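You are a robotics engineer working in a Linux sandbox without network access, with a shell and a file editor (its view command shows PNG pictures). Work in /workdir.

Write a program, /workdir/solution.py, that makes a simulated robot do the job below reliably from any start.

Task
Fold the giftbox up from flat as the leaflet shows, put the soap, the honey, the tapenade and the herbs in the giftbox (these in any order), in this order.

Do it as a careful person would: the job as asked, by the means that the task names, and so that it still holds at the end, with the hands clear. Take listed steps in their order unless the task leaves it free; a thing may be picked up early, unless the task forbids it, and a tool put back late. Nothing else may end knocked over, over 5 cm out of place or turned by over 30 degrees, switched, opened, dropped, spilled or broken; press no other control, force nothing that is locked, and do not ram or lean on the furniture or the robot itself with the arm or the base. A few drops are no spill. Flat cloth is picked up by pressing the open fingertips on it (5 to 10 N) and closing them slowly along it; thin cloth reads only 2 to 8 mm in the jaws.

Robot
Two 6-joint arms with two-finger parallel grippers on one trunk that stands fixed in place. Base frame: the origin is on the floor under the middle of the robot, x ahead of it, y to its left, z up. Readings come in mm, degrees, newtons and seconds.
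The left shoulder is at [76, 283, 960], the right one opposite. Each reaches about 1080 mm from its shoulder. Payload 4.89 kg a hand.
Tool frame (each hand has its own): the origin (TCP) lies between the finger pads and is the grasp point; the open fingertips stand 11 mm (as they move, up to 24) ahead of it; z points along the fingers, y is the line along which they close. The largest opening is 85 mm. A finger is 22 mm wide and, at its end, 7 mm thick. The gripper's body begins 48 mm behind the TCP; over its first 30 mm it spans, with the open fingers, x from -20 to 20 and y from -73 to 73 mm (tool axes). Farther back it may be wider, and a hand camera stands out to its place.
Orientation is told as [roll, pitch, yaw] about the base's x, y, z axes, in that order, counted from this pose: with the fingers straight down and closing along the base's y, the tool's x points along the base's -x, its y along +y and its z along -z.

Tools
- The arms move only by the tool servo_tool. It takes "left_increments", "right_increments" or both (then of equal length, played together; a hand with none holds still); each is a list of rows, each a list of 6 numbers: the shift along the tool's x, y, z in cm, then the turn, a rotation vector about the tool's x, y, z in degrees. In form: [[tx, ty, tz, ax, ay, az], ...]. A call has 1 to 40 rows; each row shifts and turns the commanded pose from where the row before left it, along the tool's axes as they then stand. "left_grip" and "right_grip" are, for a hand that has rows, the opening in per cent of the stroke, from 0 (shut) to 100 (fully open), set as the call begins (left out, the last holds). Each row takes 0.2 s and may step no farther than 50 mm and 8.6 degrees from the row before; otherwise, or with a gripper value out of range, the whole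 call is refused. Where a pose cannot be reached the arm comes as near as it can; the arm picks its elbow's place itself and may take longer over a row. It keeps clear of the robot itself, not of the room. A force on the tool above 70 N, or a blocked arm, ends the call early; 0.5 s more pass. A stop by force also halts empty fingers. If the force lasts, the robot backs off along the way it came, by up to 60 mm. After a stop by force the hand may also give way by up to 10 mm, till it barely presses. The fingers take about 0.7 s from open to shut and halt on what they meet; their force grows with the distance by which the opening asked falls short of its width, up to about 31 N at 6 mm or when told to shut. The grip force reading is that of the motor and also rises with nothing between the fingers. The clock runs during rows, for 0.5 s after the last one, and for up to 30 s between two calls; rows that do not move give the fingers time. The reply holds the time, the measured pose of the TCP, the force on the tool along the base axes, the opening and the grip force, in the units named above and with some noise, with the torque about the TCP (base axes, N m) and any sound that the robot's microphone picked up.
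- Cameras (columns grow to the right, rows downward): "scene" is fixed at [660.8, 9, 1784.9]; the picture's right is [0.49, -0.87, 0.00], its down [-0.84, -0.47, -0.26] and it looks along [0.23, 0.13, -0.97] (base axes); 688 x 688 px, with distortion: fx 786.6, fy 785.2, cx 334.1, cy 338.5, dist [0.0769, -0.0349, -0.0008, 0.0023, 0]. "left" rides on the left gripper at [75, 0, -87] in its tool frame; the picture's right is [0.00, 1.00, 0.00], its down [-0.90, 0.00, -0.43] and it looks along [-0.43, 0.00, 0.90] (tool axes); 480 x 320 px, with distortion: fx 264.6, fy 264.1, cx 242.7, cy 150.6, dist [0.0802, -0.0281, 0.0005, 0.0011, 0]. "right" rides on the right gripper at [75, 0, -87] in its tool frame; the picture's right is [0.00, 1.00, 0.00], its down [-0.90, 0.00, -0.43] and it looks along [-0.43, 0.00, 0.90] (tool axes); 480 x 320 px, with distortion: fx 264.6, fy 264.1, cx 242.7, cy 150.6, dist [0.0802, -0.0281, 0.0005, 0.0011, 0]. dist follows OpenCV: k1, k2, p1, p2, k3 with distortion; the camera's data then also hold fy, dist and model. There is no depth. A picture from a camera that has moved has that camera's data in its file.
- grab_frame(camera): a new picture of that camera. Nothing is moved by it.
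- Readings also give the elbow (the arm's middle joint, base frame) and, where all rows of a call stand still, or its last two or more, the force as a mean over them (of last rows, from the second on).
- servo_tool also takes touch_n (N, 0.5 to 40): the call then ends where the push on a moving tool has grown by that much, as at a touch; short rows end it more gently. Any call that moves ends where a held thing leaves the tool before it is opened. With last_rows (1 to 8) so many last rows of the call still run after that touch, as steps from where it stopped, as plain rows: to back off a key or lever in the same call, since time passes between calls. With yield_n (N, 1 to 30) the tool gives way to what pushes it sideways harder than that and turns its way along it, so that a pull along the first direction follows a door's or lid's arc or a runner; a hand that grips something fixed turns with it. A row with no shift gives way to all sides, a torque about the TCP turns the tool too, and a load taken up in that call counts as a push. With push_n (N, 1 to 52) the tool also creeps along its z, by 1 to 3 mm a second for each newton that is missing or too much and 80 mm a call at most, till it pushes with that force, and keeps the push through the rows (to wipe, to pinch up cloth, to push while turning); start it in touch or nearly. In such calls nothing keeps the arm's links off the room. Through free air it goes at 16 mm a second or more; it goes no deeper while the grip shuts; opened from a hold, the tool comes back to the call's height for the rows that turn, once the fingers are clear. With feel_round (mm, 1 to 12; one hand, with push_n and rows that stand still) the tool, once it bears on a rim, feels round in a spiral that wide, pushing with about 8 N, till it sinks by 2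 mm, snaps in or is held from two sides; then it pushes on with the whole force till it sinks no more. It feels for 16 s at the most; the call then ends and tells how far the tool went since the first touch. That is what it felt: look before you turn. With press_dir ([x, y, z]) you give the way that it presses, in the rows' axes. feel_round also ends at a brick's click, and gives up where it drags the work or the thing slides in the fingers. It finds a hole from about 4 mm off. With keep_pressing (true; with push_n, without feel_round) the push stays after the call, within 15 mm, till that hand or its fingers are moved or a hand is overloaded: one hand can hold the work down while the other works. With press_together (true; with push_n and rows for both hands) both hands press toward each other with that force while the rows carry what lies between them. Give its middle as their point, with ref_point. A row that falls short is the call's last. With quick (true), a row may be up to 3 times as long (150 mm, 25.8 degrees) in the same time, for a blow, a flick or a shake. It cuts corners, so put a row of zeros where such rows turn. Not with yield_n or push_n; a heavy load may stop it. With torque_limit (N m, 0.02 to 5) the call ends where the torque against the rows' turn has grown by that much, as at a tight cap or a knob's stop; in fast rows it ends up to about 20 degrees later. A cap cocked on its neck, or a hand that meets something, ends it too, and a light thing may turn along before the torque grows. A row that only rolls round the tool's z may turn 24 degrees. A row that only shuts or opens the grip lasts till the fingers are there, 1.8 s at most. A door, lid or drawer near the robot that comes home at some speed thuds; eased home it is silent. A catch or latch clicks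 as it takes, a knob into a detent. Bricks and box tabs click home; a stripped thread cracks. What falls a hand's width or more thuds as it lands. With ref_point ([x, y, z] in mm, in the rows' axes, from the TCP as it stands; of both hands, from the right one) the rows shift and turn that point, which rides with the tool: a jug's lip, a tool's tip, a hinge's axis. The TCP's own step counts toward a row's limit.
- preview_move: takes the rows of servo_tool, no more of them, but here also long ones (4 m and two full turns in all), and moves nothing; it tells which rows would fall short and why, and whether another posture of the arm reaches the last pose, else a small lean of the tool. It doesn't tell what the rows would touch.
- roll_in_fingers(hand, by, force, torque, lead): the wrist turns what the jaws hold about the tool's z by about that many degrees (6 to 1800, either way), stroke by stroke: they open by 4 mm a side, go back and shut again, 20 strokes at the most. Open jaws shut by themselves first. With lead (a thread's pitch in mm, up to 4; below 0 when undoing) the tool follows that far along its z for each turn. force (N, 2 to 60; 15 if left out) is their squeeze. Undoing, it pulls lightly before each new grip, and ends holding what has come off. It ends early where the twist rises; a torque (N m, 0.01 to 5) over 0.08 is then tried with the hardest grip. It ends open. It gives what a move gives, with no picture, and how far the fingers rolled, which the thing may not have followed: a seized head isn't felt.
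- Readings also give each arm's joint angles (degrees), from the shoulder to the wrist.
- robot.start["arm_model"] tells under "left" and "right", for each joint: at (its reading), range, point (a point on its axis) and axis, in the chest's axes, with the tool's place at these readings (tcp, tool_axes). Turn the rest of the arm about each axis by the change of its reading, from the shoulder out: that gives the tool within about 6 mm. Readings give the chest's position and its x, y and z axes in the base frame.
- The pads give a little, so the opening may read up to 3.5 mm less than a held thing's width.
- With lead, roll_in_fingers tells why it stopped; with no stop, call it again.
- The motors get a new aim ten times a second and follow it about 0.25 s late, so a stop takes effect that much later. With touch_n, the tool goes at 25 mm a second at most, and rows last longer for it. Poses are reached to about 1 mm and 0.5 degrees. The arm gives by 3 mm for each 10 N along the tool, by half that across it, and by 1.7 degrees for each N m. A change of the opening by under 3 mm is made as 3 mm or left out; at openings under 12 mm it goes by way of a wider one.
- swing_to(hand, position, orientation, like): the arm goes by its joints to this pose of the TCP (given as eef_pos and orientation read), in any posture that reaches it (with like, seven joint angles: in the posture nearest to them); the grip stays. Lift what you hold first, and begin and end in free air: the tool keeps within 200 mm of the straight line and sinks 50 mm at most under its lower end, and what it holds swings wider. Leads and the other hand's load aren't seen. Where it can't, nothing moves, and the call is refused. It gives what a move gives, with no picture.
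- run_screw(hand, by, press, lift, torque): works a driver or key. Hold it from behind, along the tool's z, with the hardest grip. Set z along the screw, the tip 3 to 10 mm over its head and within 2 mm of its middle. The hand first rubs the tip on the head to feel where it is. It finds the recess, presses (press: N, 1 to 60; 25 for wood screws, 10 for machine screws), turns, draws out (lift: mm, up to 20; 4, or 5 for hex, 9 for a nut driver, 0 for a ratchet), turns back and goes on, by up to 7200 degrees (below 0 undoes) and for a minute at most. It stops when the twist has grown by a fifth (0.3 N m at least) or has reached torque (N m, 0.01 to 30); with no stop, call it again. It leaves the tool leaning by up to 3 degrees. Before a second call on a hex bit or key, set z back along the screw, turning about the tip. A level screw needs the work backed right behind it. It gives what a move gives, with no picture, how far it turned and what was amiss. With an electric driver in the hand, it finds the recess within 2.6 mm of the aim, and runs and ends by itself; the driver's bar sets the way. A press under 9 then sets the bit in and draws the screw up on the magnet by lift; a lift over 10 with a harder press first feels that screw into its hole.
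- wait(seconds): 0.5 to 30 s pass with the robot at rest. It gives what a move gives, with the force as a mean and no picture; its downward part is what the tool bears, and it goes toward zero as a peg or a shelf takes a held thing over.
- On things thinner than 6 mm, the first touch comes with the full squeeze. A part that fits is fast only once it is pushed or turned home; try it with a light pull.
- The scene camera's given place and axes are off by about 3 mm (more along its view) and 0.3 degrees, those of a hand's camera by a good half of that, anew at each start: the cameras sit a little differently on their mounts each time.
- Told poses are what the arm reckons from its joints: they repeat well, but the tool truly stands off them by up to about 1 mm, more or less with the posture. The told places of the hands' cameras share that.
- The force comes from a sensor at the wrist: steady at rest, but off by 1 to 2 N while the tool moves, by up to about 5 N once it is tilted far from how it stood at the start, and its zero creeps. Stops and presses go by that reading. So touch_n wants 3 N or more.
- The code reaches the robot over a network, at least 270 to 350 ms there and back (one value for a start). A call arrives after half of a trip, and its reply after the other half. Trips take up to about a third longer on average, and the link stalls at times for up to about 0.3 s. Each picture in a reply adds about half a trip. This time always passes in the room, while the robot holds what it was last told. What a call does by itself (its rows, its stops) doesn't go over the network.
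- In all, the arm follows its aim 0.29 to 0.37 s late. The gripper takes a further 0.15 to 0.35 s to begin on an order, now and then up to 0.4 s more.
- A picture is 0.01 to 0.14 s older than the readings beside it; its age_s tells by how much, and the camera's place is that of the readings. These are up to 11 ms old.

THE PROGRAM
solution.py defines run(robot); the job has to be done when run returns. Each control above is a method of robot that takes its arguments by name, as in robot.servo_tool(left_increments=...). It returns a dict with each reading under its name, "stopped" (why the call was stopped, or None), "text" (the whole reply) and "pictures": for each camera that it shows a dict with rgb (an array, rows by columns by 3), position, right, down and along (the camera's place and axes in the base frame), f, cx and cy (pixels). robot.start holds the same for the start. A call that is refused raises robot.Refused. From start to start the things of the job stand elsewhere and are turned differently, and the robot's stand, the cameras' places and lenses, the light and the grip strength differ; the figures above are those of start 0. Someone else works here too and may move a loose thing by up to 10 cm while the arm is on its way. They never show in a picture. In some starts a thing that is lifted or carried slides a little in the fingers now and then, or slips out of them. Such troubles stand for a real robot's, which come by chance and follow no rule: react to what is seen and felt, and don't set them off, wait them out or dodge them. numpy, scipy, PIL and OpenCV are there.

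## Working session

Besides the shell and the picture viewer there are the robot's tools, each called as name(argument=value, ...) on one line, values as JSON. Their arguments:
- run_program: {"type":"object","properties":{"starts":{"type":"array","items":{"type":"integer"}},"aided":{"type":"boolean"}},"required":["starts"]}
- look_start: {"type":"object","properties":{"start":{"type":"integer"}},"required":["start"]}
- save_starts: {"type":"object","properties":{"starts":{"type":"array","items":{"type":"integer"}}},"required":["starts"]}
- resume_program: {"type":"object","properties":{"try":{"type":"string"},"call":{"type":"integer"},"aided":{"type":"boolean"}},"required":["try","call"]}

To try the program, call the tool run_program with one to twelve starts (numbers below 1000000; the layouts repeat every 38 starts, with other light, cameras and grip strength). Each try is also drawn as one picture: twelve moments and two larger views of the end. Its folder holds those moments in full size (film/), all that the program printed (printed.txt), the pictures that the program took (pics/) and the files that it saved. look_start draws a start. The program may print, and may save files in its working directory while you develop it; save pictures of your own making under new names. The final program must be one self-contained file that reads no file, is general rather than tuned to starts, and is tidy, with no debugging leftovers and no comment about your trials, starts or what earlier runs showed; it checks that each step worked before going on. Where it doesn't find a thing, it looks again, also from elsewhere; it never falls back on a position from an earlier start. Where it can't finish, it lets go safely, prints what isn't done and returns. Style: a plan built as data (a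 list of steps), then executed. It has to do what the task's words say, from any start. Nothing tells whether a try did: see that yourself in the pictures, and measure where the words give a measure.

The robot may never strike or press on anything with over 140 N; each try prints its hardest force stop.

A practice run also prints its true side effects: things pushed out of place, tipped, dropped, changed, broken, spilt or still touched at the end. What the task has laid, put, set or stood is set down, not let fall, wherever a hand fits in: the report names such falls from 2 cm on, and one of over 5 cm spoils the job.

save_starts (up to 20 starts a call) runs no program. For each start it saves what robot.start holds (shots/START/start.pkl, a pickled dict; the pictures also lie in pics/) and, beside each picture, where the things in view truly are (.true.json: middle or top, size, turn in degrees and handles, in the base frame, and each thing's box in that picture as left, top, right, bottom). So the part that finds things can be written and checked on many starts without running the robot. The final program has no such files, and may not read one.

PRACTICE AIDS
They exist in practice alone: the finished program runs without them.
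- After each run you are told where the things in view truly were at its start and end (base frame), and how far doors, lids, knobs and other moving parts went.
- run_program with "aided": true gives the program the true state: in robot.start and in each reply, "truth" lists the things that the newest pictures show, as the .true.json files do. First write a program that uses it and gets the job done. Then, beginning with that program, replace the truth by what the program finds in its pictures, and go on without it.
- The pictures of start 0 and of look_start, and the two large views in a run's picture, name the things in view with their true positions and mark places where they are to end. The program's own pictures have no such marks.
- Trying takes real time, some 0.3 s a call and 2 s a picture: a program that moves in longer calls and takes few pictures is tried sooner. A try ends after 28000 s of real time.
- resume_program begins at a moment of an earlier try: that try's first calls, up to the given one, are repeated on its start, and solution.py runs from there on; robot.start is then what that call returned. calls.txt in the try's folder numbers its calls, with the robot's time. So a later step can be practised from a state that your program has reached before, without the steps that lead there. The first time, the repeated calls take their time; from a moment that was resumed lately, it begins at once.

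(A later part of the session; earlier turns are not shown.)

```bash
cd /workdir/src && ls -la && cat a_base.py
```

```text
total 64
drwxr-xr-x 2 agent agent  4096 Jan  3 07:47 .
drwxr-xr-x 8 agent agent  4096 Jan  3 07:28 ..
-rw-r--r-- 1 agent agent  9154 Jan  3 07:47 a_base.py
-rw-r--r-- 1 agent agent  8651 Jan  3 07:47 b_box.py
-rw-r--r-- 1 agent agent   522 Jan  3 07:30 build.py
-rw-r--r-- 1 agent agent 16277 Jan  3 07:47 d_fold.py
-rw-r--r-- 1 agent agent  3362 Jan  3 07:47 dev.py
-rw-r--r-- 1 agent agent   210 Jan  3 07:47 ed.py
-rw-r--r-- 1 agent agent  1030 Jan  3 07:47 f_plan.py
"""Fold the giftbox up from flat, then put the soap, the honey, the tapenade and the herbs in it.

Lengths are in mm and angles in degrees. In the box's own frame, x runs across the box away from
the robot, y along it to the left, and z up from the table. The blank is folded at the table's
front edge, where a finger can get under the panels that overhang it.
"""
from copy import copy
from dataclasses import dataclass
from itertools import chain

import cv2
import numpy as np
from scipy.optimize import least_squares
from scipy.spatial.transform import Rotation

LEFT, RIGHT = 1, -1
FAR, NEAR = 1, -1
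HAND = {LEFT: "left", RIGHT: "right"}
X, Y, Z = np.eye(3)
UPRIGHT = np.eye(3)
FINGERS_DOWN = np.diag([-1.0, 1.0, -1.0])
SHUT_TIP = 23.8                      # the shut fingertips stand this far ahead of the TCP
WIDE_OPEN = 85.0
HAND_CAMERA = np.array([75.0, 0.0, -87.0])


class Trouble(Exception):
    """A step did not go as planned."""


# ---------------------------------------------------------------- geometry

def vec(*values):
    return np.array(values, float)


def cos(angle):
    return np.cos(np.radians(angle))


def sin(angle):
    return np.sin(np.radians(angle))


def rot(axis, angle):
    return Rotation.from_rotvec(axis * np.radians(angle)).as_matrix()


def tip_at(opening):
    """The middle between the fingertips, in the tool's frame."""
    return vec(0, 0, np.interp(opening, [20, 40, 60, 85], [SHUT_TIP, 22.4, 18.8, 11.9]))


class Frame:
    """A place on the table and a turn about the vertical."""

    def __init__(self, origin, yaw):
        self.origin, self.yaw, self.axes = vec(*origin), yaw, rot(Z, yaw)

    def point(self, local):
        return self.origin + np.asarray(local, float) @ self.axes.T

    def local(self, point):
        return (point - self.origin) @ self.axes

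    def pose(self, local, lean=UPRIGHT, tip=(0, 0, SHUT_TIP)):
        """The TCP pose that brings the tool's point `tip` to `local`, with the hand so leant."""
        axes = self.axes @ lean @ FINGERS_DOWN
        return self.point(local) - axes @ vec(*tip), axes

    def toward(self, other, share):
        return Frame(self.origin + share * (other.origin - self.origin),
                     self.yaw + share * (other.yaw - self.yaw))

    def grid(self, xs, ys):
        x, y = np.meshgrid(xs, ys)
        return self.point(np.stack([x, y, np.zeros_like(x)], -1))


# ---------------------------------------------------------------- the arms

class Arms:
    """Moves one hand at a time through absolute poses, and keeps the latest readings."""

    def __init__(self, robot):
        self.robot = robot
        self.readings = dict(robot.start)
        self.aim = {side: self.pose(side) for side in HAND}
        self.mounts = {}             # how far each camera sits off its told place

    def pose(self, side):
        turn = Rotation.from_euler("xyz", self.readings[HAND[side] + "_orientation"], degrees=True)
        return vec(*self.readings[HAND[side] + "_eef_pos"]), turn.as_matrix() @ FINGERS_DOWN

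    def force(self, side):
        return vec(*self.readings[HAND[side] + "_force"])

    def opening(self, side):
        return self.readings[HAND[side] + "_grip_width"]

    def look(self, camera):
        picture = Picture(self.robot.grab_frame(camera=camera)["pictures"][camera])
        return picture.remounted(self.mounts.get(camera, np.zeros(6)))

    def move(self, side, poses, grip=None, step=45.0, rest=0, touch=None):
        """Go through the poses. Tells how it ended: "there", "touch" or "slip"."""
        path = [self.aim[side]]
        for place, axes in poses:
            start, start_axes = path[-1]
            turn = Rotation.from_matrix(start_axes.T @ axes).as_rotvec()
            rows = max(np.linalg.norm(place - start) / step, np.degrees(np.linalg.norm(turn)) / 8, 1)
            for share in np.linspace(0, 1, int(np.ceil(rows)) + 1)[1:]:
                path.append((start + share * (place - start),
                             start_axes @ Rotation.from_rotvec(share * turn).as_matrix()))
        path += path[-1:] * rest
        for first in range(0, len(path) - 1, 40):
            end = self._play(side, path[first:first + 41], grip, touch)
            if end != "there":
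                return end
        return "there"

    def shift(self, side, by, **how):
        place, axes = self.aim[side]
        return self.move(side, [(place + by, axes)], **how)

    def grip(self, side, opening):
        return self.move(side, [self.aim[side]], grip=opening, rest=5)

    def _play(self, side, path, grip, touch):
        rows = [[*(axes.T @ (to - at) / 10).tolist(),
                 *Rotation.from_matrix(axes.T @ to_axes).as_rotvec(degrees=True).tolist()]
                for (at, axes), (to, to_axes) in zip(path, path[1:])]
        order = {HAND[side] + "_increments": rows}
        if grip is not None:
            order[HAND[side] + "_grip"] = float(np.clip(100 * grip / WIDE_OPEN, 0, 100))
        if touch:
            order["touch_n"] = touch
        reply = self.robot.servo_tool(**order)
        self.readings.update(reply)
        stop, place = reply["stopped"], self.pose(side)[0]
        if stop and "row's line" in stop:
            self.aim[side] = nearest_on(path, place)
            return "touch"
        if stop:
            self.aim = {each: self.pose(each) for each in HAND}
            if "left the tool" in stop:
                return "slip"
            raise Trouble(stop)
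        self.aim[side] = path[-1]
        if np.linalg.norm(place - path[-1][0]) > 5 + 0.7 * np.linalg.norm(self.force(side)):
            self.aim[side] = self.pose(side)
            raise Trouble(f"the {HAND[side]} hand fell short of its aim")
        return "there"


def nearest_on(path, place):
    """The pose on a path that lies nearest to a place."""
    poses = []
    for (start, _), (end, axes) in zip(path, path[1:]):
        way = end - start
        poses.append((start + way * np.clip((place - start) @ way / max(way @ way, 1e-9), 0, 1), axes))
    return min(poses, key=lambda pose: np.linalg.norm(pose[0] - place))


def view_pose(frame, distance, tilt):
    """The pose from which a hand's camera sees the frame's origin clear of the fingers."""
    sight = vec(-sin(13), 0, cos(13))
    return frame.pose((0, 0, 0), rot(Y, -tilt), HAND_CAMERA + distance * sight)


# ---------------------------------------------------------------- pictures

class Picture:
    """A camera's picture with its geometry."""

    def __init__(self, data):
        self.rgb = cv2.GaussianBlur(np.asarray(data["rgb"], np.float32), (0, 0), 0.6)
        self.log = np.log(self.rgb + 10)
        self.yellow = self.log[..., 1] - self.log[..., 2]
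        self.eye = vec(*data["position"])
        self.axes = np.array([data["right"], data["down"], data["along"]], float)
        self.focal = vec(data["f"], data.get("fy", data["f"]))
        self.centre = vec(data["cx"], data["cy"])
        self.dist = vec(*data.get("dist", [0] * 5))

    def remounted(self, error):
        """The same picture, with the camera shifted and turned along its own axes."""
        other = copy(self)
        other.eye = self.eye + error[:3] @ self.axes
        other.axes = Rotation.from_rotvec(error[3:], degrees=True).as_matrix() @ self.axes
        return other

    def project(self, points):
        seen = (points - self.eye) @ self.axes.T
        depth = np.maximum(seen[..., 2], 1.0)
        x, y = seen[..., 0] / depth, seen[..., 1] / depth
        k1, k2, p1, p2, k3 = self.dist
        r = np.minimum(x * x + y * y, 2.0)
        gain = 1 + r * (k1 + r * (k2 + r * k3))
        bent = np.stack([x * gain + 2 * p1 * x * y + p2 * (r + 2 * x * x),
                         y * gain + 2 * p2 * x * y + p1 * (r + 2 * y * y)], -1)
        return self.centre + self.focal * np.clip(bent, -5, 5)

    def cast(self, points, height):
        """Where the lines of sight through the points meet a level plane."""
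        return self.eye + (points - self.eye) * (height - self.eye[2]) / (points[..., 2:] - self.eye[2])


def sample(image, pixels):
    """The image's values at a table of pixels; NaN outside it."""
    pixels = pixels.astype(np.float32)
    return cv2.remap(image, pixels[..., 0], pixels[..., 1], cv2.INTER_LINEAR,
                     borderMode=cv2.BORDER_CONSTANT, borderValue=(np.nan,) * 4)


def find_table_edge(picture, near, reach, step):
    """The straight step from the dark floor to the light table top, as a frame on it, or None."""
    light = picture.log @ np.float32([1, 1, -1])
    xs, ys = np.arange(-reach, reach, step), np.arange(-330, 331, 6.0)
    best, edge = 0.08, None
    for turn in np.arange(-4, 4.01, 0.1) * step:
        frame = Frame(near.origin, near.yaw + turn)
        top = sample(light, picture.project(frame.grid(xs, ys)))
        rise = np.minimum(top[:, 6:-2] - top[:, 2:-6], top[:, 8:] - top[:, :-8])
        score = np.nansum(0.4 * np.tanh(rise / 0.4), 0) / np.maximum(np.isfinite(rise).sum(0), 50)
        if score.max() > best:
            best, edge = score.max(), Frame(frame.point((xs[score.argmax() + 4], 0, 0)), frame.yaw)
    return edge
```

```bash
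cd /workdir/src && cat b_box.py
```

```text
# ---------------------------------------------------------------- the giftbox and how it is seen

CARD = 1.6                           # thickness
HALF_WIDTH, HALF_LENGTH = 61.0, 90.8  # from the middle of the base to its creases
EAR_CREASE = 88.5
WALL_HEIGHT = 44.0
WALL_TOP = 4.8
CREASES = ([("wall", face) for face in (NEAR, FAR)]
           + [("ear", face, end) for face in (NEAR, FAR) for end in HAND]
           + [(part, end) for end in HAND for part in ("outer", "top", "inner")])


def outline_of(*corners):
    """Points every few mm along a polygon."""
    corners = np.array(corners, float)
    return np.vstack([np.linspace(a, b, max(int(np.linalg.norm(b - a) / 4), 1), endpoint=False)
                      for a, b in zip(corners, np.roll(corners, -1, 0))])


def strip(half_width, start, end):
    return outline_of((-half_width, start), (half_width, start), (half_width, end), (-half_width, end))


BASE_PANEL = strip(HALF_WIDTH, -HALF_LENGTH, HALF_LENGTH)
WALL_PANEL = strip(EAR_CREASE, 0, WALL_HEIGHT)
EAR_PANEL = outline_of((0, 2), (0, 42.5), (32.5, 40.5), (57.8, 26.5), (57.8, 6), (53.5, 2))
END_PANELS = (("outer", WALL_HEIGHT, strip(62, 0, WALL_HEIGHT)),
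              ("top", WALL_TOP, strip(60, 0, WALL_TOP)),
              ("inner", WALL_HEIGHT, outline_of((-59, 0), (59, 0), (56, 44), (-56, 44))))


def frame_of(box):
    """A box is a dict of its place ("x", "y", "z", "yaw") and of the angles of its CREASES."""
    return Frame((box["x"], box["y"], box["z"]), box["yaw"])


def placed(box, frame):
    return {**box, **dict(zip("xyz", frame.origin)), "yaw": frame.yaw}


def turned_round(box):
    """The same box, told from its other side."""
    mirrored = {name: box[(name[0], *(-sign for sign in name[1:]))] for name in CREASES}
    return {**box, **mirrored, "yaw": box["yaw"] % 360 - 180}


def wall_axes(box, face):
    """Up a long wall, and square to it into the box."""
    angle = box["wall", face]
    return vec(face * cos(angle), 0, sin(angle)), vec(-face * sin(angle), 0, cos(angle))


def card_faces(box, eye):
    """The outlines of those faces of the box's panels that are turned to the eye."""
    middle = Z * CARD / 2
    panels = [(middle, X, Y, BASE_PANEL)]
    for face in (NEAR, FAR):
        up, inward = wall_axes(box, face)
        crease = middle + face * HALF_WIDTH * X
        panels.append((crease, Y, up, WALL_PANEL))
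        for end in HAND:
            angle = box["ear", face, end]
            panels.append((crease + end * EAR_CREASE * Y, cos(angle) * end * Y + sin(angle) * inward,
                           up, EAR_PANEL))
    for end in HAND:
        crease, angle = middle + end * HALF_LENGTH * Y, 0
        for part, length, shape in END_PANELS:
            angle += box[part, end]
            along = vec(0, end * cos(angle), sin(angle))
            panels.append((crease, X, along, shape))
            crease = crease + length * along
    frame, faces = frame_of(box), []
    for origin, u, v, shape in panels:
        normal = np.cross(u, v)
        skin = origin + normal * np.sign(normal @ (frame.local(eye) - origin)) * CARD / 2
        faces.append(frame.point(skin + shape[:, :1] * u + shape[:, 1:] * v))
    return faces


def filled(size, polygons):
    mask = np.zeros(size, np.float32)
    for polygon in polygons:
        cv2.fillPoly(mask, [np.round(polygon * 8).astype(np.int32)], 1.0, shift=3)
    return mask


def silhouette(picture, box):
    """Which outline points lie on the box's silhouette, with their pixels and outward normals."""
    polygons = [picture.project(face) for face in card_faces(box, picture.eye)]
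    normals = []
    for polygon in polygons:
        normal = (np.roll(polygon, -1, 0) - np.roll(polygon, 1, 0))[:, ::-1] * (1, -1)
        normal *= np.sign(np.sum(normal * (polygon - polygon.mean(0))))
        normals.append(normal / (np.linalg.norm(normal, axis=1, keepdims=True) + 1e-9))
    pixels, normals = np.vstack(polygons), np.vstack(normals)
    cover = across(filled(picture.yellow.shape, polygons), pixels, normals, vec(-3, 2, 5))
    index = np.flatnonzero((cover[:, 0] > 0.9) & (cover[:, 1] < 0.3) & (cover[:, 2] < 0.1))
    return index, pixels[index], normals[index]


def across(image, pixels, normals, offsets):
    return sample(image, pixels[:, None] + offsets[:, None] * normals[:, None])


def edge_evidence(pictures, box):
    """For each point of the silhouette, from 0 to 1: whether yellow card ends there."""
    evidence = []
    for picture in pictures:
        _, pixels, normals = silhouette(picture, box)
        inside, outside = across(picture.yellow, pixels, normals, vec(-3, 3)).T
        evidence.append(np.clip(np.nan_to_num(inside - outside) / 0.3, 0, 1))
    return np.concatenate(evidence)


def search_box(picture, box, radius, turns, heights, cell):
    """The place near the given one at which the box's silhouette covers the yellow best."""
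    half = int(235 / cell)
    steps = np.arange(-half - int(radius / cell), half + int(radius / cell) + 1) * cell
    yellow = np.clip(picture.yellow - np.percentile(picture.yellow, 45), 0, 0.7).astype(np.float32)
    best, found = -np.inf, box
    for height in heights:
        centre = picture.cast(frame_of(box).origin, height)
        top = np.nan_to_num(sample(yellow, picture.project(Frame(centre, 0).grid(steps, steps))))
        for turn in turns:
            trial = placed(box, Frame(centre, box["yaw"] + turn))
            inside = filled((2 * half + 1,) * 2, [(picture.cast(face, height) - centre)[:, :2] / cell + half
                                                  for face in card_faces(trial, picture.eye)])
            band = np.ones((2 * round(18 / cell) + 1,) * 2, np.uint8)
            ring, rim = cv2.dilate(inside, band) - inside, inside - 0.7 * cv2.erode(inside, band)
            match = cv2.matchTemplate(top, rim / rim.sum() - ring / ring.sum(), cv2.TM_CCORR)
            _, score, _, (column, row) = cv2.minMaxLoc(match)
            if score > best:
                place = centre + vec(steps[column + half], steps[row + half], 0)
                best, found = score, placed(box, Frame(place, trial["yaw"]))
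    return found


def edge_marks(picture, box, reach):
    """Where the card truly ends, within `reach` pixels of each point of the silhouette."""
    offsets = np.arange(-reach - 1.5, reach + 1.6, 0.25)
    index, pixels, normals = silhouette(picture, box)
    profile = across(picture.yellow, pixels, normals, offsets)
    drop = np.nan_to_num(profile[:, :-12] - profile[:, 12:])
    at = drop.argmax(1)
    clear = (drop.max(1) > 0.12) & (at > 0) & (at < drop.shape[1] - 1)
    return index[clear], (pixels + offsets[at + 6, None] * normals)[clear], normals[clear]


def fit_edges(model, spread):
    """The corrections, each about as large as its spread, that lay a model on the card's edges.

    The model turns corrections into pictures and a box.
    """
    def misses(values, marks):
        pictures, box = model(values)
        parts = [values / spread]
        for picture, (index, targets, normals) in zip(pictures, marks):
            pixels = picture.project(np.vstack(card_faces(box, picture.eye))[index])
            parts.append(np.sum((pixels - targets) * normals, 1) / 3)
        return np.concatenate(parts)

    values = np.zeros(len(spread))
    for reach in (9, 5, 3):
        pictures, box = model(values)
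        marks = [edge_marks(picture, box, reach) for picture in pictures]
        values = least_squares(misses, values, x_scale=spread, loss="cauchy", f_scale=reach / 7,
                               max_nfev=8, args=(marks,)).x
    return values


def corrected(box, names, values):
    return {**box, **{name: box[name] + value for name, value in zip(names, values)}}


def fit_box(pictures, box, free):
    """Refine the box. `free` tells which of its values may be off, and how far."""
    return corrected(box, free, fit_edges(lambda values: (pictures, corrected(box, free, values)),
                                          vec(*free.values())))


def fit_mount(pictures, box):
    """How a camera sits off its told place, from pictures of the box taken from all round."""
    def model(values):
        return ([picture.remounted(values[:6]) for picture in pictures],
                corrected(box, ("x", "y", "yaw"), values[6:]))

    return fit_edges(model, vec(1.5, 1.5, 2.5, 0.2, 0.2, 0.2, 8, 8, 3))[:6]


def likeliest(pictures, box, changes):
    """The box with that one of the changes that the pictures bear out best."""
    return max(({**box, **change} for change in changes),
               key=lambda trial: np.sum(edge_evidence(pictures, trial) - 0.6))
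```

```bash
cd /workdir/src && cat d_fold.py f_plan.py dev.py build.py ed.py
```

```text
# ---------------------------------------------------------------- the job's state and common moves

WORK_INSET = 34.0                    # the box's middle lies this far behind the table's edge
WORK_Y = 50.0
PRESS = vec(-0.15, 0, -1)            # aimed this way, the springy arm pushes straight down
LOOSE = {"x": 8.0, "y": 8.0, "yaw": 3.0}


class Job:
    """The robot and what it knows so far."""

    def __init__(self, robot):
        self.arms = Arms(robot)
        self.box = None
        self.bench = None            # where the box is folded
        self.packed = {}

    @property
    def frame(self):
        return frame_of(self.box)


def expect(condition, complaint):
    if not condition:
        raise Trouble(complaint)


def park(job, *sides):
    """Take the hands up and out to their own sides, one after the other."""
    for side in sides:
        place, axes = job.arms.aim[side]
        rest = vec(580, WORK_Y + side * 350, 1000)
        if np.linalg.norm(place - rest) > 10:
            job.arms.move(side, [(vec(*place[:2], max(place[2], 910)), axes), (rest, FINGERS_DOWN)])


def view(job, side, frame, distance, tilt):
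    job.arms.move(side, [view_pose(frame, distance, tilt)], grip=WIDE_OPEN, rest=1)
    return job.arms.look(HAND[side])


def overviews(job):
    """Pictures of the whole work area, from one place after another."""
    park(job, RIGHT, LEFT)
    yield job.arms.look("scene")
    for side in HAND:
        for tilt in (0, 20):
            job.arms.move(side, [(vec(700, WORK_Y + side * 90, 1130), rot(Y, -tilt) @ FINGERS_DOWN)],
                          grip=WIDE_OPEN, rest=1)
            picture = job.arms.look(HAND[side])
            park(job, side)
            yield picture


def spot_box(pictures, box, heights):
    """Search the pictures for the box, until one shows it clearly."""
    for picture in pictures:
        found = search_box(picture, box, 400, np.arange(-90, 90, 6), heights, 6)
        near = heights if len(heights) == 1 else found["z"] + np.arange(-30, 31, 10)
        found = search_box(picture, found, 20, np.arange(-6, 7, 2), near, 3)
        found = fit_box([picture], found, LOOSE)
        if edge_evidence([picture], found).mean() > 0.75:
            return found
    raise Trouble("the giftbox is not to be seen")


def survey(job, side, *options):
    """Look at the box and update it. Each option lists the states that some creases may be in."""
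    for _ in range(3):
        place, box = job.frame.origin, job.box
        lean = np.clip((place[0] - 690) / 6, 0, 22)
        pictures = [view(job, side, Frame(place + side * aside * Y, 0), 370, lean + tilt)
                    for aside, tilt in ((-75, 14), (75, -6))]
        if edge_evidence(pictures, box).mean() < 0.7:
            box = search_box(pictures[1], box, 120, np.arange(-36, 37, 2), [box["z"]], 3)
        box = fit_box(pictures, box, LOOSE if job.bench else {**LOOSE, "z": 10.0})
        for changes in options:
            box = likeliest(pictures, box, [{}, *changes])
        sprung = {name: 3.0 for name in CREASES if name[0] in ("wall", "outer") and 10 < box[name] != 90}
        box = fit_box(pictures, box, {**LOOSE, **sprung})
        seen = edge_evidence(pictures, box).mean() > 0.7
        job.box = box if seen else spot_box(overviews(job), job.box, [job.box["z"]])
        if seen and np.linalg.norm(job.frame.origin - place) < 30:
            return
    raise Trouble("the giftbox is not to be seen clearly")


def press(job, side, depth, push):
    """Feel down by up to `depth`, then press on by `push`."""
    expect(job.arms.shift(side, -depth * Z, step=2, touch=4) == "touch", "the finger met nothing")
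    job.arms.shift(side, push * PRESS, rest=2)


def feel_to(job, side, *poses):
    expect(job.arms.move(side, poses, step=5, touch=6) == "there", "something is in the way")


def pin(job, side, spot, lean, tip):
    """Press the base on the table with one hand, and see with the other that it lies as thought."""
    frame, spot = job.frame, vec(*spot, 0)
    park(job, -side)
    job.arms.move(side, [frame.pose(spot + height * Z, lean, tip) for height in (130, 60)], grip=0)
    feel_to(job, side, frame.pose(spot + 7 * Z, lean, tip))
    press(job, side, 12, 9)
    picture = view(job, -side, Frame(frame.point((0, -side * 140, 0)), frame.yaw), 330, 0)
    box = fit_box([picture], job.box, LOOSE)
    expect(edge_evidence([picture], box).mean() > 0.45, "the giftbox has moved")


def pin_for_end(job, end):
    pin(job, -end, (0, -end * 30), rot(X, end * 35) @ rot(Z, -end * 90), (-11, 0, SHUT_TIP))


def against(frame, point, normal, lean, gap=CARD / 2):
    """The shut fingertips touch the plane through the point, from the side of its normal."""
    corners = vec(*[(x, y, 0) for x in (-11, 11) for y in (-7, 7)]) @ (lean @ FINGERS_DOWN).T
    return frame.pose(point + (gap + (corners @ normal).max()) * normal, lean)


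def off_by(frame, goal):
    """How far the box's ends lie from where they should."""
    return np.linalg.norm((frame.origin - goal.origin)[:2]) + 160 * abs(sin(frame.yaw - goal.yaw))


def drag_flat(job, goal):
    """Drag the flat blank with two fingertips. It turns only while it slides, hence the detour."""
    start, tip = job.frame, tip_at(80)
    side = LEFT if start.origin[1] > 0 else RIGHT
    park(job, -side)
    job.arms.move(side, [start.pose(height * Z, tip=tip) for height in (110, 40)], grip=80)
    feel_to(job, side, start.pose(10 * Z, tip=tip))
    press(job, side, 20, 4)
    height = job.arms.pose(side)[0][2] - tip[2] - CARD
    start = Frame((*start.origin[:2], job.arms.aim[side][0][2] - tip[2]), start.yaw)
    end = Frame((*goal.origin[:2], start.origin[2]), goal.yaw)
    way = end.origin - start.origin
    detour = np.clip(4 * abs(end.yaw - start.yaw) - np.linalg.norm(way) / 2, 0, 70) * side * Y
    job.arms.move(side, [Frame(start.origin + 1.05 * share * way + sin(180 * share) * detour,
                               start.yaw + 1.15 * share * (end.yaw - start.yaw)).pose(0 * Z, tip=tip)
                         for share in np.linspace(0.1, 1, 10)], rest=1)
    job.arms.shift(side, 120 * Z)
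    job.box = {**placed(job.box, goal), "z": height}
    survey(job, side)


def lead_by_wall(job, face, goal):
    """Take a standing long wall in the fingers and lead the box over the table."""
    start, lean, wall = job.frame, rot(Z, 90), vec(face * HALF_WIDTH, 0, 15.5)
    end = Frame((*goal.origin[:2], start.origin[2]), goal.yaw)
    park(job, LEFT)
    job.arms.move(RIGHT, [start.pose(wall + vec(4 * face, 0, height), lean) for height in (110, 42)], grip=44)
    feel_to(job, RIGHT, start.pose(wall, lean))
    job.arms.grip(RIGHT, 0)
    held = 0.8 < job.arms.opening(RIGHT) < 5
    if held:
        swerve = -abs(end.yaw - start.yaw) / 7 * X   # keeps the turning flaps off the trays
        way = [(start.toward(end, share).pose(wall, lean), share) for share in np.linspace(0, 1, 25)]
        job.arms.move(RIGHT, [(place + sin(180 * share) * swerve, axes) for (place, axes), share in way], rest=2)
    place, axes = job.arms.pose(RIGHT)
    job.arms.grip(RIGHT, 44)
    job.arms.shift(RIGHT, 110 * Z)
    expect(held, "the fingers missed the wall")
    yaw = np.degrees(np.arctan2(-axes[1, 1], -axes[0, 1]))
    job.box = placed(job.box, Frame((*(place - rot(Z, yaw) @ wall)[:2], start.origin[2]), yaw))
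    if abs(yaw) > 90:
        job.box = turned_round(job.box)
    survey(job, RIGHT)


def slide(job, goal, tolerance):
    """Bring the box to a place on the table."""
    for _ in range(4):
        if off_by(job.frame, goal) < tolerance:
            return
        standing = [face for face in (NEAR, FAR) if job.box["wall", face] > 60]
        if standing:
            lead_by_wall(job, standing[0], goal)
        else:
            drag_flat(job, goal)
    expect(off_by(job.frame, goal) < 1.5 * tolerance, "the giftbox does not slide to its place")


# ---------------------------------------------------------------- folding

FLAT, RAISED, SPRUNG, LOCKED = (0, 0, 0), (43, 1, 1), (52, 58, 40), (90, 86, 94)


def end_state(end, angles):
    return {(part, end): angle for part, angle in zip(("outer", "top", "inner"), angles)}


def end_states(end):
    states = ([(outer, 0, 0) for outer in range(0, 61, 4)] + [LOCKED]
              + [(outer, top, inner) for outer in (48, 54) for top in range(10, 71, 10) for inner in (5, 45)])
    return [end_state(end, angles) for angles in states]


def find_blank(job):
    first = Picture(job.arms.robot.start["pictures"]["scene"])
    flat = placed(dict.fromkeys(CREASES, 0.0), Frame((780, 0, 760), 0))
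    job.box = spot_box(chain([first], overviews(job)), flat, np.arange(720, 801, 40))
    side = LEFT if job.box["y"] > 0 else RIGHT
    park(job, -side)
    survey(job, side)
    edge = Frame((job.box["x"] - 135, WORK_Y, job.box["z"]), 0)
    for distance, reach, step in ((360, 110, 2), (300, 25, 0.7)):
        edge = find_table_edge(view(job, side, edge, distance, -13), edge, reach, step)
        expect(edge, "the table's edge is not to be seen")
    job.bench = Frame(edge.point(WORK_INSET * X), edge.yaw)


def slide_to_edge(job):
    slide(job, job.bench, 22)


def calibrate(job, side):
    """Learn how a hand's camera sits on its mount, with the flat blank as the target."""
    park(job, -side)
    job.arms.mounts.pop(HAND[side], None)
    place = job.frame.origin
    pictures = [view(job, side, Frame(place, turn), distance, tilt)
                for turn, distance, tilt in ((85, 360, -13), (0, 260, 0), (-85, 360, -13), (0, 370, 10))]
    mount = fit_mount(pictures, job.box)
    pictures = [picture.remounted(mount) for picture in pictures]
    box = fit_box(pictures, job.box, LOOSE)
    expect(min(edge_evidence([picture], box).mean() for picture in pictures) > 0.6, "the views disagree")
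    job.box, job.arms.mounts[HAND[side]] = box, mount


def fold_near_wall(job):
    """Scoop the overhanging long wall up and bend it well over, so that it springs back upright."""
    slide(job, job.bench, 28)
    pin(job, LEFT, (20, 20), rot(X, -40), (0, 7, SHUT_TIP))
    frame, lean, tip = job.frame, rot(Y, -35) @ rot(Z, 90), (0, -7, SHUT_TIP)

    def at(angle):
        up = vec(-cos(angle), 0, sin(angle))
        if angle < 55:
            return frame.pose(vec(8 - HALF_WIDTH, 0, -11.5) + WALL_HEIGHT * up, lean, tip)
        return against(frame, vec(-HALF_WIDTH, 0, CARD / 2) + 29 * up, vec(-sin(angle), 0, -cos(angle)), lean)

    job.arms.move(RIGHT, [frame.pose(spot, lean, tip) for spot in ((-130, 0, 80), (-120, 0, -22))], grip=0)
    job.arms.move(RIGHT, [frame.pose((-97, 0, -22), lean, tip), *map(at, np.linspace(0, 150, 13))],
                  step=15, rest=3)
    job.arms.move(RIGHT, [*map(at, np.linspace(150, 55, 6)), frame.pose((-110, 0, 40), lean, tip)], step=20)
    job.arms.shift(RIGHT, 100 * Z)
    job.box["wall", NEAR] = 76.0
    park(job, LEFT)
    survey(job, RIGHT, [{("wall", NEAR): angle} for angle in range(0, 101, 5)])
    expect(job.box["wall", NEAR] > 65, "the long wall did not stay up")


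def turn_round(job):
    """Spin the box by half a turn, so that the other long wall overhangs the table."""
    if job.box["wall", FAR] < 60:
        lead_by_wall(job, NEAR, Frame(job.bench.origin, job.bench.yaw - 180))
    expect(job.box["wall", FAR] > 60, "the giftbox did not turn")


def fold_ears(job, end):
    """Swing both ears of one end in, far enough that they spring back square."""
    pin_for_end(job, end)
    frame = job.frame

    def at(face, angle, gap=CARD / 2, lift=0.0):
        up, inward = wall_axes(job.box, face)
        point = (vec(face * HALF_WIDTH, end * EAR_CREASE, 0) + 22 * up
                 + 36 * (cos(angle) * end * Y + sin(angle) * inward))
        normal = (sin(angle) * end * Y - cos(angle) * inward) * (1, 1, 0)
        return against(frame, vec(*point[:2], 16 + lift), normal / np.linalg.norm(normal), UPRIGHT, gap)

    for face in (FAR, NEAR):
        if job.box["ear", face, end] < 70:
            job.arms.move(end, [at(face, 0, 16, 70), at(face, 0, 16)], grip=0)
            job.arms.move(end, [at(face, angle) for angle in np.linspace(0, 156, 13)], rest=2)
            job.arms.move(end, [*(at(face, angle) for angle in np.linspace(156, 70, 7)), at(face, 70, 3, 70)])
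            job.box["ear", face, end] = 87.0
    park(job, end)
    job.arms.shift(-end, 130 * Z)
    survey(job, -end, *([{("ear", face, end): angle} for angle in (0, 10, 20)] for face in (FAR, NEAR)))
    expect(min(job.box["ear", face, end] for face in (FAR, NEAR)) > 70, "an ear still sticks out")


def raise_end(job, end):
    """Lift the end flap by the side that overhangs the table, and crease it upright."""
    slide(job, job.bench, 10)
    pin_for_end(job, end)
    frame, lean, tip = job.frame, rot(Y, -62) @ rot(Z, -end * 90), (-11, end * 7, 12)

    def at(angle, out=0.0, lift=0.0):
        x = np.interp(angle, [20, 40], [-57, -51]) - out
        return frame.pose((x, end * (HALF_LENGTH + 70 * cos(angle) + 1), 70 * sin(angle) + lift), lean, tip)

    job.arms.move(end, [at(0, 40, 90), at(0, 25, -10)], grip=0)
    job.arms.move(end, [at(0, 0, -10)], step=5, touch=6)
    job.arms.move(end, [at(angle) for angle in np.linspace(0, 85, 10)], rest=2)
    job.arms.move(end, [*map(at, np.linspace(85, 30, 5)), at(30, 35), at(30, 35, 100)])
    job.box.update(end_state(end, RAISED))
    park(job, end)
    job.arms.shift(-end, 130 * Z)
    survey(job, -end, end_states(end))
    expect(job.box["outer", end] > 34, "the end wall did not come up")


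def pin_by_ears(job, end):
    """Press one end's ears down on the base. That stands both long walls upright and holds the box."""
    frame, lean = job.frame, rot(Z, -end * 90)

    def at(y, z, opening):
        return frame.pose((0, end * y, z), lean, tip_at(opening))

    park(job, -end)
    job.arms.move(end, [at(91, 130, 52), at(91, 50, 52)], grip=52, rest=1)
    for y, z, opening in ((91, 44, 44), (88, 39, 35), (79, 33, 26)):
        job.arms.move(end, [at(y, z, opening)], grip=opening, step=2, rest=1)
    for z in range(24, 11, -3):
        job.arms.move(end, [at(78, z, 24)], grip=24, step=2, rest=1)
        if job.arms.force(end)[2] > 11:
            return
    raise Trouble("the fingers missed the ears")


def lock_end(job, end):
    """Roll the inner wall over the ears and squeeze it home, so that its tabs drop in the slots."""
    if job.box["outer", -end] == LOCKED[0]:
        pin_for_end(job, end)
    else:
        pin_by_ears(job, -end)
    frame, arms = job.frame, job.arms

    def go(opening, *spots, step=5):
        """Lead the pad of the inner finger through (y, z) spots; the outer one backs the wall."""
        poses = [frame.pose((0, end * (y + opening / 2), z), tip=tip_at(opening)) for y, z in spots]
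        if arms.move(end, poses, grip=opening, step=step, rest=2) == "slip":
            arms.move(end, poses[-1:], grip=opening, step=step, rest=2)

    def under(angle, radius):
        """The back of the inner finger lies against the flap's underside."""
        spot = vec(0, end * (HALF_LENGTH + 1 + radius * cos(angle)), radius * sin(angle))
        return frame.pose(spot, rot(X, -end * min(90 - angle, 45)), tip_at(30) - end * 22 * Y)

    if job.box["top", end] + job.box["inner", end] < 45:
        arms.move(end, [under(50, 170), under(25, 115), under(31, 80)], grip=30)
        arms.move(end, [under(angle, 80) for angle in range(36, 91, 6)], rest=1)
        go(30, *((98 + 33 * cos(angle), 45.6 + 33 * sin(angle)) for angle in range(105, 181, 15)))
    else:
        go(32, (104, 130), (104, 60), step=45)
        go(32, (98, 52), (82, 49), (66, 42))
    go(28, (65, 34), step=4)
    go(21, (72, 25), (74, 13), step=4)
    go(18, (76, 6), step=3)
    for height in (7, 9, 5):
        go(12, (81, 6), step=3)
        go(0, (88.6, height), step=3)
        if arms.opening(end) < 8.5:
            break
    arms.grip(end, 80)
    job.box.update(end_state(end, LOCKED))
    park(job, end)
    arms.shift(-end, 130 * Z)
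    survey(job, -end, end_states(end))
    expect(job.box["outer", end] == LOCKED[0], "the end wall sprang open again")


def slide_back(job):
    """Put the box well on the table again, square to its edge."""
    slide(job, Frame(job.bench.point(60 * X), job.bench.yaw), 15)


# ---------------------------------------------------------------- the plan

@dataclass(frozen=True)
class Step:
    name: str
    action: object
    arguments: tuple = ()


PLAN = [
    Step("find the flat giftbox and the table's edge", find_blank),
    Step("slide the giftbox to the edge", slide_to_edge),
    Step("calibrate the left camera", calibrate, (LEFT,)),
    Step("calibrate the right camera", calibrate, (RIGHT,)),
    Step("fold the first long wall up", fold_near_wall),
    Step("turn the giftbox round", turn_round),
    Step("fold the second long wall up", fold_near_wall),
    Step("fold the left ears in", fold_ears, (LEFT,)),
    Step("fold the right ears in", fold_ears, (RIGHT,)),
    Step("raise the right end wall", raise_end, (RIGHT,)),
    Step("raise the left end wall", raise_end, (LEFT,)),
    Step("roll the left end wall over and lock it", lock_end, (LEFT,)),
    Step("roll the right end wall over and lock it", lock_end, (RIGHT,)),
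    Step("slide the giftbox back from the edge", slide_back),
]

# ---- dev wrapper
import builtins,pickle,traceback
np.set_printoptions(precision=1,suppress=True,linewidth=200)
def print(*a):
    with open('log.txt','a') as f: builtins.print(*a,file=f)
class Spy:
    def __init__(s,r): s.r=r;s.start=r.start;s.Refused=r.Refused;s.n=N0;s.T={};s.fresh=set();s.t=0;s.take(r.start)
    def take(s,o):
        t=o.get('truth') or []
        if isinstance(t,dict): t=t.get('things',t)
        for x in t: s.T[x['name']]=x;s.fresh.add(x['name'])
        return o
    def grab_frame(s,**k): s.n+=1;return s.take(s.r.grab_frame(**k))
    def __getattr__(s,n):
        def f(**k): s.n+=1;return getattr(s.r,n)(**k)
        return f
    def servo_tool(s,**k):
        s.n+=1;o=s.r.servo_tool(**k);h='left' if 'left_increments' in k else 'right';g='left' if h=='right' else 'right';s.t=o['t']
        extra=[l for l in o['text'].splitlines() if not l.startswith(('t:','left_','right_','chest','left joints','right joints','stopped in row'))]
        st=(o['stopped'] or '');st='touch' if "row's line" in st else st.replace('; the commanded pose is now the measured one','')
        print(' .%d'%s.n,h[0],vec(*o[h+'_eef_pos']),'F',vec(*o[h+'_force']),'w',o[h+'_grip_width'],'oF',o[g+'_force'][2],st)
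        if extra: print('  TEXT',s.n,extra)
        return s.take(o)
def short(n): return ''.join(w[0] for w in n.split()[1:]).upper()
def report(job,tag,box=None):
    b=box or job.box;s=job.arms.robot;out=[tag,frame_of(b).origin,'%.1f'%b['yaw'],' '.join('%s%+d=%.0f'%(n[0][0],n[1],b[n]) for n in CREASES if b[n] and n[0] in('wall','outer'))]
    if 'giftbox' in s.T:
        g=s.T['giftbox'];out+=['ERR',frame_of(b).origin-g['centre']+Z,'%.1f'%(b['yaw']-(g['yaw']%180-90))]
        if not box: out+=[' '.join('%s=%.0f'%(short(n),t['now']) for n,t in sorted(s.T.items()) if abs(t.get('now',0))>3 and n in s.fresh)]
    s.fresh=set();print(*out)
_ev=edge_evidence;LAST={'e':np.zeros(1),'b':None}
def edge_evidence(p,b): LAST.update(e=_ev(p,b),b=b);return LAST['e']
_survey=survey
def survey(job,side,*a):
    try: _survey(job,side,*a)
    finally: report(job,'  SURVEY%s q%.2f'%(HAND[side][0],LAST['e'].mean()))
_pin=pin
def pin(job,*a):
    try: _pin(job,*a)
    finally: report(job,'  PIN q%.2f'%LAST['e'].mean(),LAST['b'])
def wrap(i,st):
    def act(job,*a):
        s=job.arms.robot;print('STEP',i,st.name,'call',s.n,'t',s.t)
        d={k:((v.origin.tolist(),float(v.yaw)) if isinstance(v,Frame) else v) for k,v in vars(job).items() if k!='arms'}
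        pickle.dump((i,s.n,d),open('state%d.pkl'%s.n,'wb'))
        try:
            st.action(job,*a)
            if 'calib' in st.name: report(job,'  CALIB %s'%np.array2string(job.arms.mounts[HAND[a[0]]],precision=2))
            if i==0: print('  BENCH',job.bench.origin,job.bench.yaw)
        except Exception as e: print('  TROUBLE',repr(e) if isinstance(e,Trouble) else traceback.format_exc());raise
    return Step(st.name,act,st.arguments)
PLAN=[wrap(i,s) for i,s in enumerate(PLAN)][FROM:TO]
_Job=Job
def Job(robot):
    j=_Job(robot)
    for k,v in (pickle.loads(STATE)[2] if STATE else {}).items(): setattr(j,k,Frame(*v) if isinstance(v,tuple) else v)
    return j
if 'run' in globals(): _run=run
else:
    def _run(robot):
        j=Job(robot)
        try:
            for s in PLAN: s.action(j,*s.arguments)
        except Exception: pass
def run(robot): _run(Spy(robot))
import sys,glob,pickle
# build.py final | dev [try call [to]]
src=''.join(open(f).read() for f in sorted(glob.glob('/workdir/src/?_*.py')))
if sys.argv[1]=='dev':
    st,fr,n=None,0,0;to=int(sys.argv[4]) if len(sys.argv)>4 else 99
    if len(sys.argv)>3 and sys.argv[2]!='-':
        st=open('/workdir/runs/%s/state%s.pkl'%(sys.argv[2],sys.argv[3]),'rb').read();fr,n,_=pickle.loads(st)
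    src+='\nFROM,TO,N0,STATE=%d,%d,%d,%r\n'%(fr,to,n,st)+open('/workdir/src/dev.py').read()
open('/workdir/solution.py','w').write(src)
def sub(f,a,b,new):
    s=open(f).read();i=s.index(a);j=s.index(b,i+1) if b else len(s);open(f,'w').write(s[:i]+new+s[j:])
def rep(f,a,b):
    s=open(f).read();assert a in s,a;open(f,'w').write(s.replace(a,b))
```

```bash
cd /workdir && ls runs | tail -8; ls runs/025_start11 | head -40; awk '/STEP 10/,0' runs/025_start11/log.txt; echo; awk '/STEP 11/,/STEP 12/' runs/025_start1/log.txt
```

```text
021_start0
022_start0
023_start0
024_start1
024_start11
024_start29
025_start1
025_start11
calls.txt
film
film.png
log.txt
pics
printed.txt
solution.py
state0.pkl
state110.pkl
state129.pkl
state145.pkl
state162.pkl
state33.pkl
state41.pkl
state50.pkl
state66.pkl
state76.pkl
state9.pkl
state92.pkl
STEP 10 raise the left end wall call 145 t 329.4
 .146 l [579.5 401.1 998.1] F [ 0.1 -0.7  0. ] w 85.2 oF -0.7 
 .147 r [623.9  16.2 848.8] F [0.6 1.1 0.3] w 0.0 oF -0.2 
 .148 r [624.5  14.9 796. ] F [0.4 1.6 0.3] w 0.0 oF 0.2 
 .149 r [624.4  14.8 792.9] F [0.  1.2 2. ] w 0.0 oF -0.3 touch
 .150 r [624.3  14.7 792.2] F [ 0.   0.1 18.9] w 0.0 oF -0.4 
 .151 l [628.9 191.8 997.4] F [-0.5 -0.2 -0.1] w 85.2 oF 19.0 
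  PIN q0.90 [628.6  49.2 763.6] -0.2 w-1=71 w+1=75 o-1=42 ERR [ 0.6 -0.8 -1.4] -0.2
 .153 l [533.2 225.4 751.2] F [-0.5 -2.7  0.9] w 0.0 oF 19.2 
 .154 l [557.2 224.9 751.1] F [-0.6 -2.9  0.6] w 0.0 oF 18.9 
 .155 l [563.  161.5 831.3] F [ 0.  -1.7  0.5] w 0.0 oF 19.0 
 .156 l [525.2 215.3 896.7] F [-0.3 -2.6  0.4] w 0.0 oF 18.5 
 .157 l [579.1 401.1 998.1] F [-0.4 -0.9 -0.3] w 0.0 oF 19.0 
 .158 r [623.2  15.4 913.9] F [0.5 1.5 0.4] w 0.0 oF 0.2 
 .159 r [ 549.9  125.7 1026.7] F [-1.  -0.8  0.3] w 85.2 oF 0.0 
 .161 r [ 645.6  -23.8 1035.8] F [-0.1  0.5 -0.6] w 84.8 oF 0.0 
  SURVEYr q0.85 [629.1  51.3 763.6] -1.0 w-1=70 w+1=77 o+1=51 o-1=40 ERR [ 2.1  1.3 -1.4] 0.0 BW=72 FW=72 LBE=88 LFE=82 LOW=40 RBE=85 RFE=82 ROW=40
STEP 11 roll the left end wall over and lock it call 162 t 373.3
 .163 r [624.6 -39.8 833.8] F [-0.6 -0.1  0.1] w 52.0 oF 0.3 
 .164 r [624.6 -39.9 831.2] F [-0.2 -0.5  3.8] w 44.0 oF 0.2 
 .165 r [624.2 -36.9 826.8] F [-0.6 -0.6  4.2] w 34.0 oF -0.3 
 .166 r [624.1 -27.4 821.4] F [-0.6 -0.5  3.9] w 24.8 oF 0.1 
 .167 r [625.2 -25.8 817.6] F [ 0.1 -0.8 14.3] w 26.4 oF 0.1 
 .168 l [630.2 172.1 844.7] F [ 0.  -0.4  0.8] w 32.0 oF 14.0 
 .169 l [630.2 133.8 827.3] F [-0.3 -0.1 -0.2] w 32.0 oF 13.8 
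 .170 l [630.  130.9 819.4] F [-0.1 -0.5 -0.2] w 28.0 oF 14.0 
 .171 l [630.3 136.3 799.3] F [-0.1 -0.6  0.2] w 20.8 oF 14.3 
 .172 l [629.5 137.4 792.8] F [1.1 0.1 2.6] w 18.0 oF 13.8 
 .173 l [629.8 138.7 792.6] F [-0.1 -0.5  1.8] w 12.0 oF 14.2 
 .174 l [629.9 140.4 792.9] F [-0.6 -0.2 -0.4] w 2.0 oF 13.9 
 .175 l [629.8 140.7 793.7] F [-0.3 -0.7  0.2] w 80.4 oF 13.9 
 .176 l [578.9 401.2 998.6] F [ 0.1 -0.9  0.6] w 80.4 oF 13.1 
 .177 r [624.5 -27.1 940.6] F [-0.2  0.1 -0.1] w 22.8 oF -0.2 
 .178 r [ 550.2  125.9 1026.4] F [-1.4 -0.9 -0.1] w 85.2 oF -0.2 
 .180 r [ 646.   -23.5 1036.7] F [-0.3  0.6 -0.4] w 85.2 oF -0.1 
  SURVEYr q0.93 [626.5  51.1 763.6] -0.6 w-1=78 w+1=78 o+1=24 o-1=41 ERR [-0.5  1.1 -1.4] -0.6 BW=76 FW=77 LBE=89 LFE=82 LOW=40 RBE=85 RFE=82 ROW=24
  TROUBLE Trouble('the end wall sprang open again')

STEP 11 roll the left end wall over and lock it call 172 t 396.6
 .173 r [671.9 -39.5 833.9] F [-0.2 -0.5 -0.2] w 52.0 oF 0.4 
 .174 r [672.2 -39.5 831.2] F [ 0.  -0.6  3.5] w 44.0 oF 0.4 
 .175 r [671.7 -36.9 827.4] F [-0.1 -1.8  3.6] w 34.0 oF 0.3 
 .176 r [672.3 -27.4 822. ] F [-0.8 -0.8  4.1] w 27.2 oF 0.4 
 .177 r [672.3 -25.8 819.4] F [-1.  -0.9 16.7] w 24.5 oF 0.3 
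 .178 l [677.9 244.6 805. ] F [ 0.7 -0.1  1.7] w 29.9 oF 14.4 
 .179 l [677.7 166.6 866.1] F [0.4 1.  0.3] w 29.6 oF 13.9 
 .180 l [677.2 133.2 831.8] F [2.2 0.9 2.5] w 29.9 oF 14.0 
 .181 l [676.7 132.4 821.2] F [ 0.9 -0.2  3.6] w 26.9 oF 13.7 
 .182 l [676.7 137.2 801. ] F [ 0.9 -2.9  4.3] w 21.6 oF 13.7 
 .183 l [676.8 135.6 798.1] F [-0.8 -8.  11.4] w 19.6 oF 13.5 
 .184 l [677.2 136.4 798.1] F [ -0.8 -10.7  12.8] w 17.2 oF 13.0 
 .185 l [677.6 141.1 797.9] F [ 0.9 -1.8 10.6] w 14.8 oF 4.9 
 .186 l [677.8 140.9 797.4] F [ 1.3  1.5 11.9] w 14.8 oF 5.0 
 .187 l [677.3 143.1 797.3] F [0.3 2.1 4.8] w 6.5 oF 4.3 
 .188 l [676.9 143.2 797.3] F [0.7 0.  0.3] w 80.8 oF 4.1 
 .189 l [ 580.3  399.9 1000.7] F [0.6 0.7 0.1] w 80.8 oF 4.3 
 .190 r [671.8 -26.3 941.2] F [ 0.1 -1.1 -0.1] w 22.4 oF -0.1 
 .191 r [ 598.2  126.6 1027.4] F [-0.2 -1.3  0.1] w 85.2 oF -0.2 
 .193 r [ 692.8  -24.  1037.2] F [-0.1 -0.7 -0.8] w 85.2 oF 0.2 
  SURVEYr q0.81 [674.5  55.6 764.1] -0.5 w-1=84 w+1=74 o+1=90 o-1=39 ERR [-0.5  0.6 -0.9] 0.5 BW=91 FW=84 LBE=90 LFE=90 LIW=97 LOW=89 LWT=82 RBE=88 RFE=89 ROW=40
STEP 12 roll the right end wall over and lock it call 194 t 450.2
```

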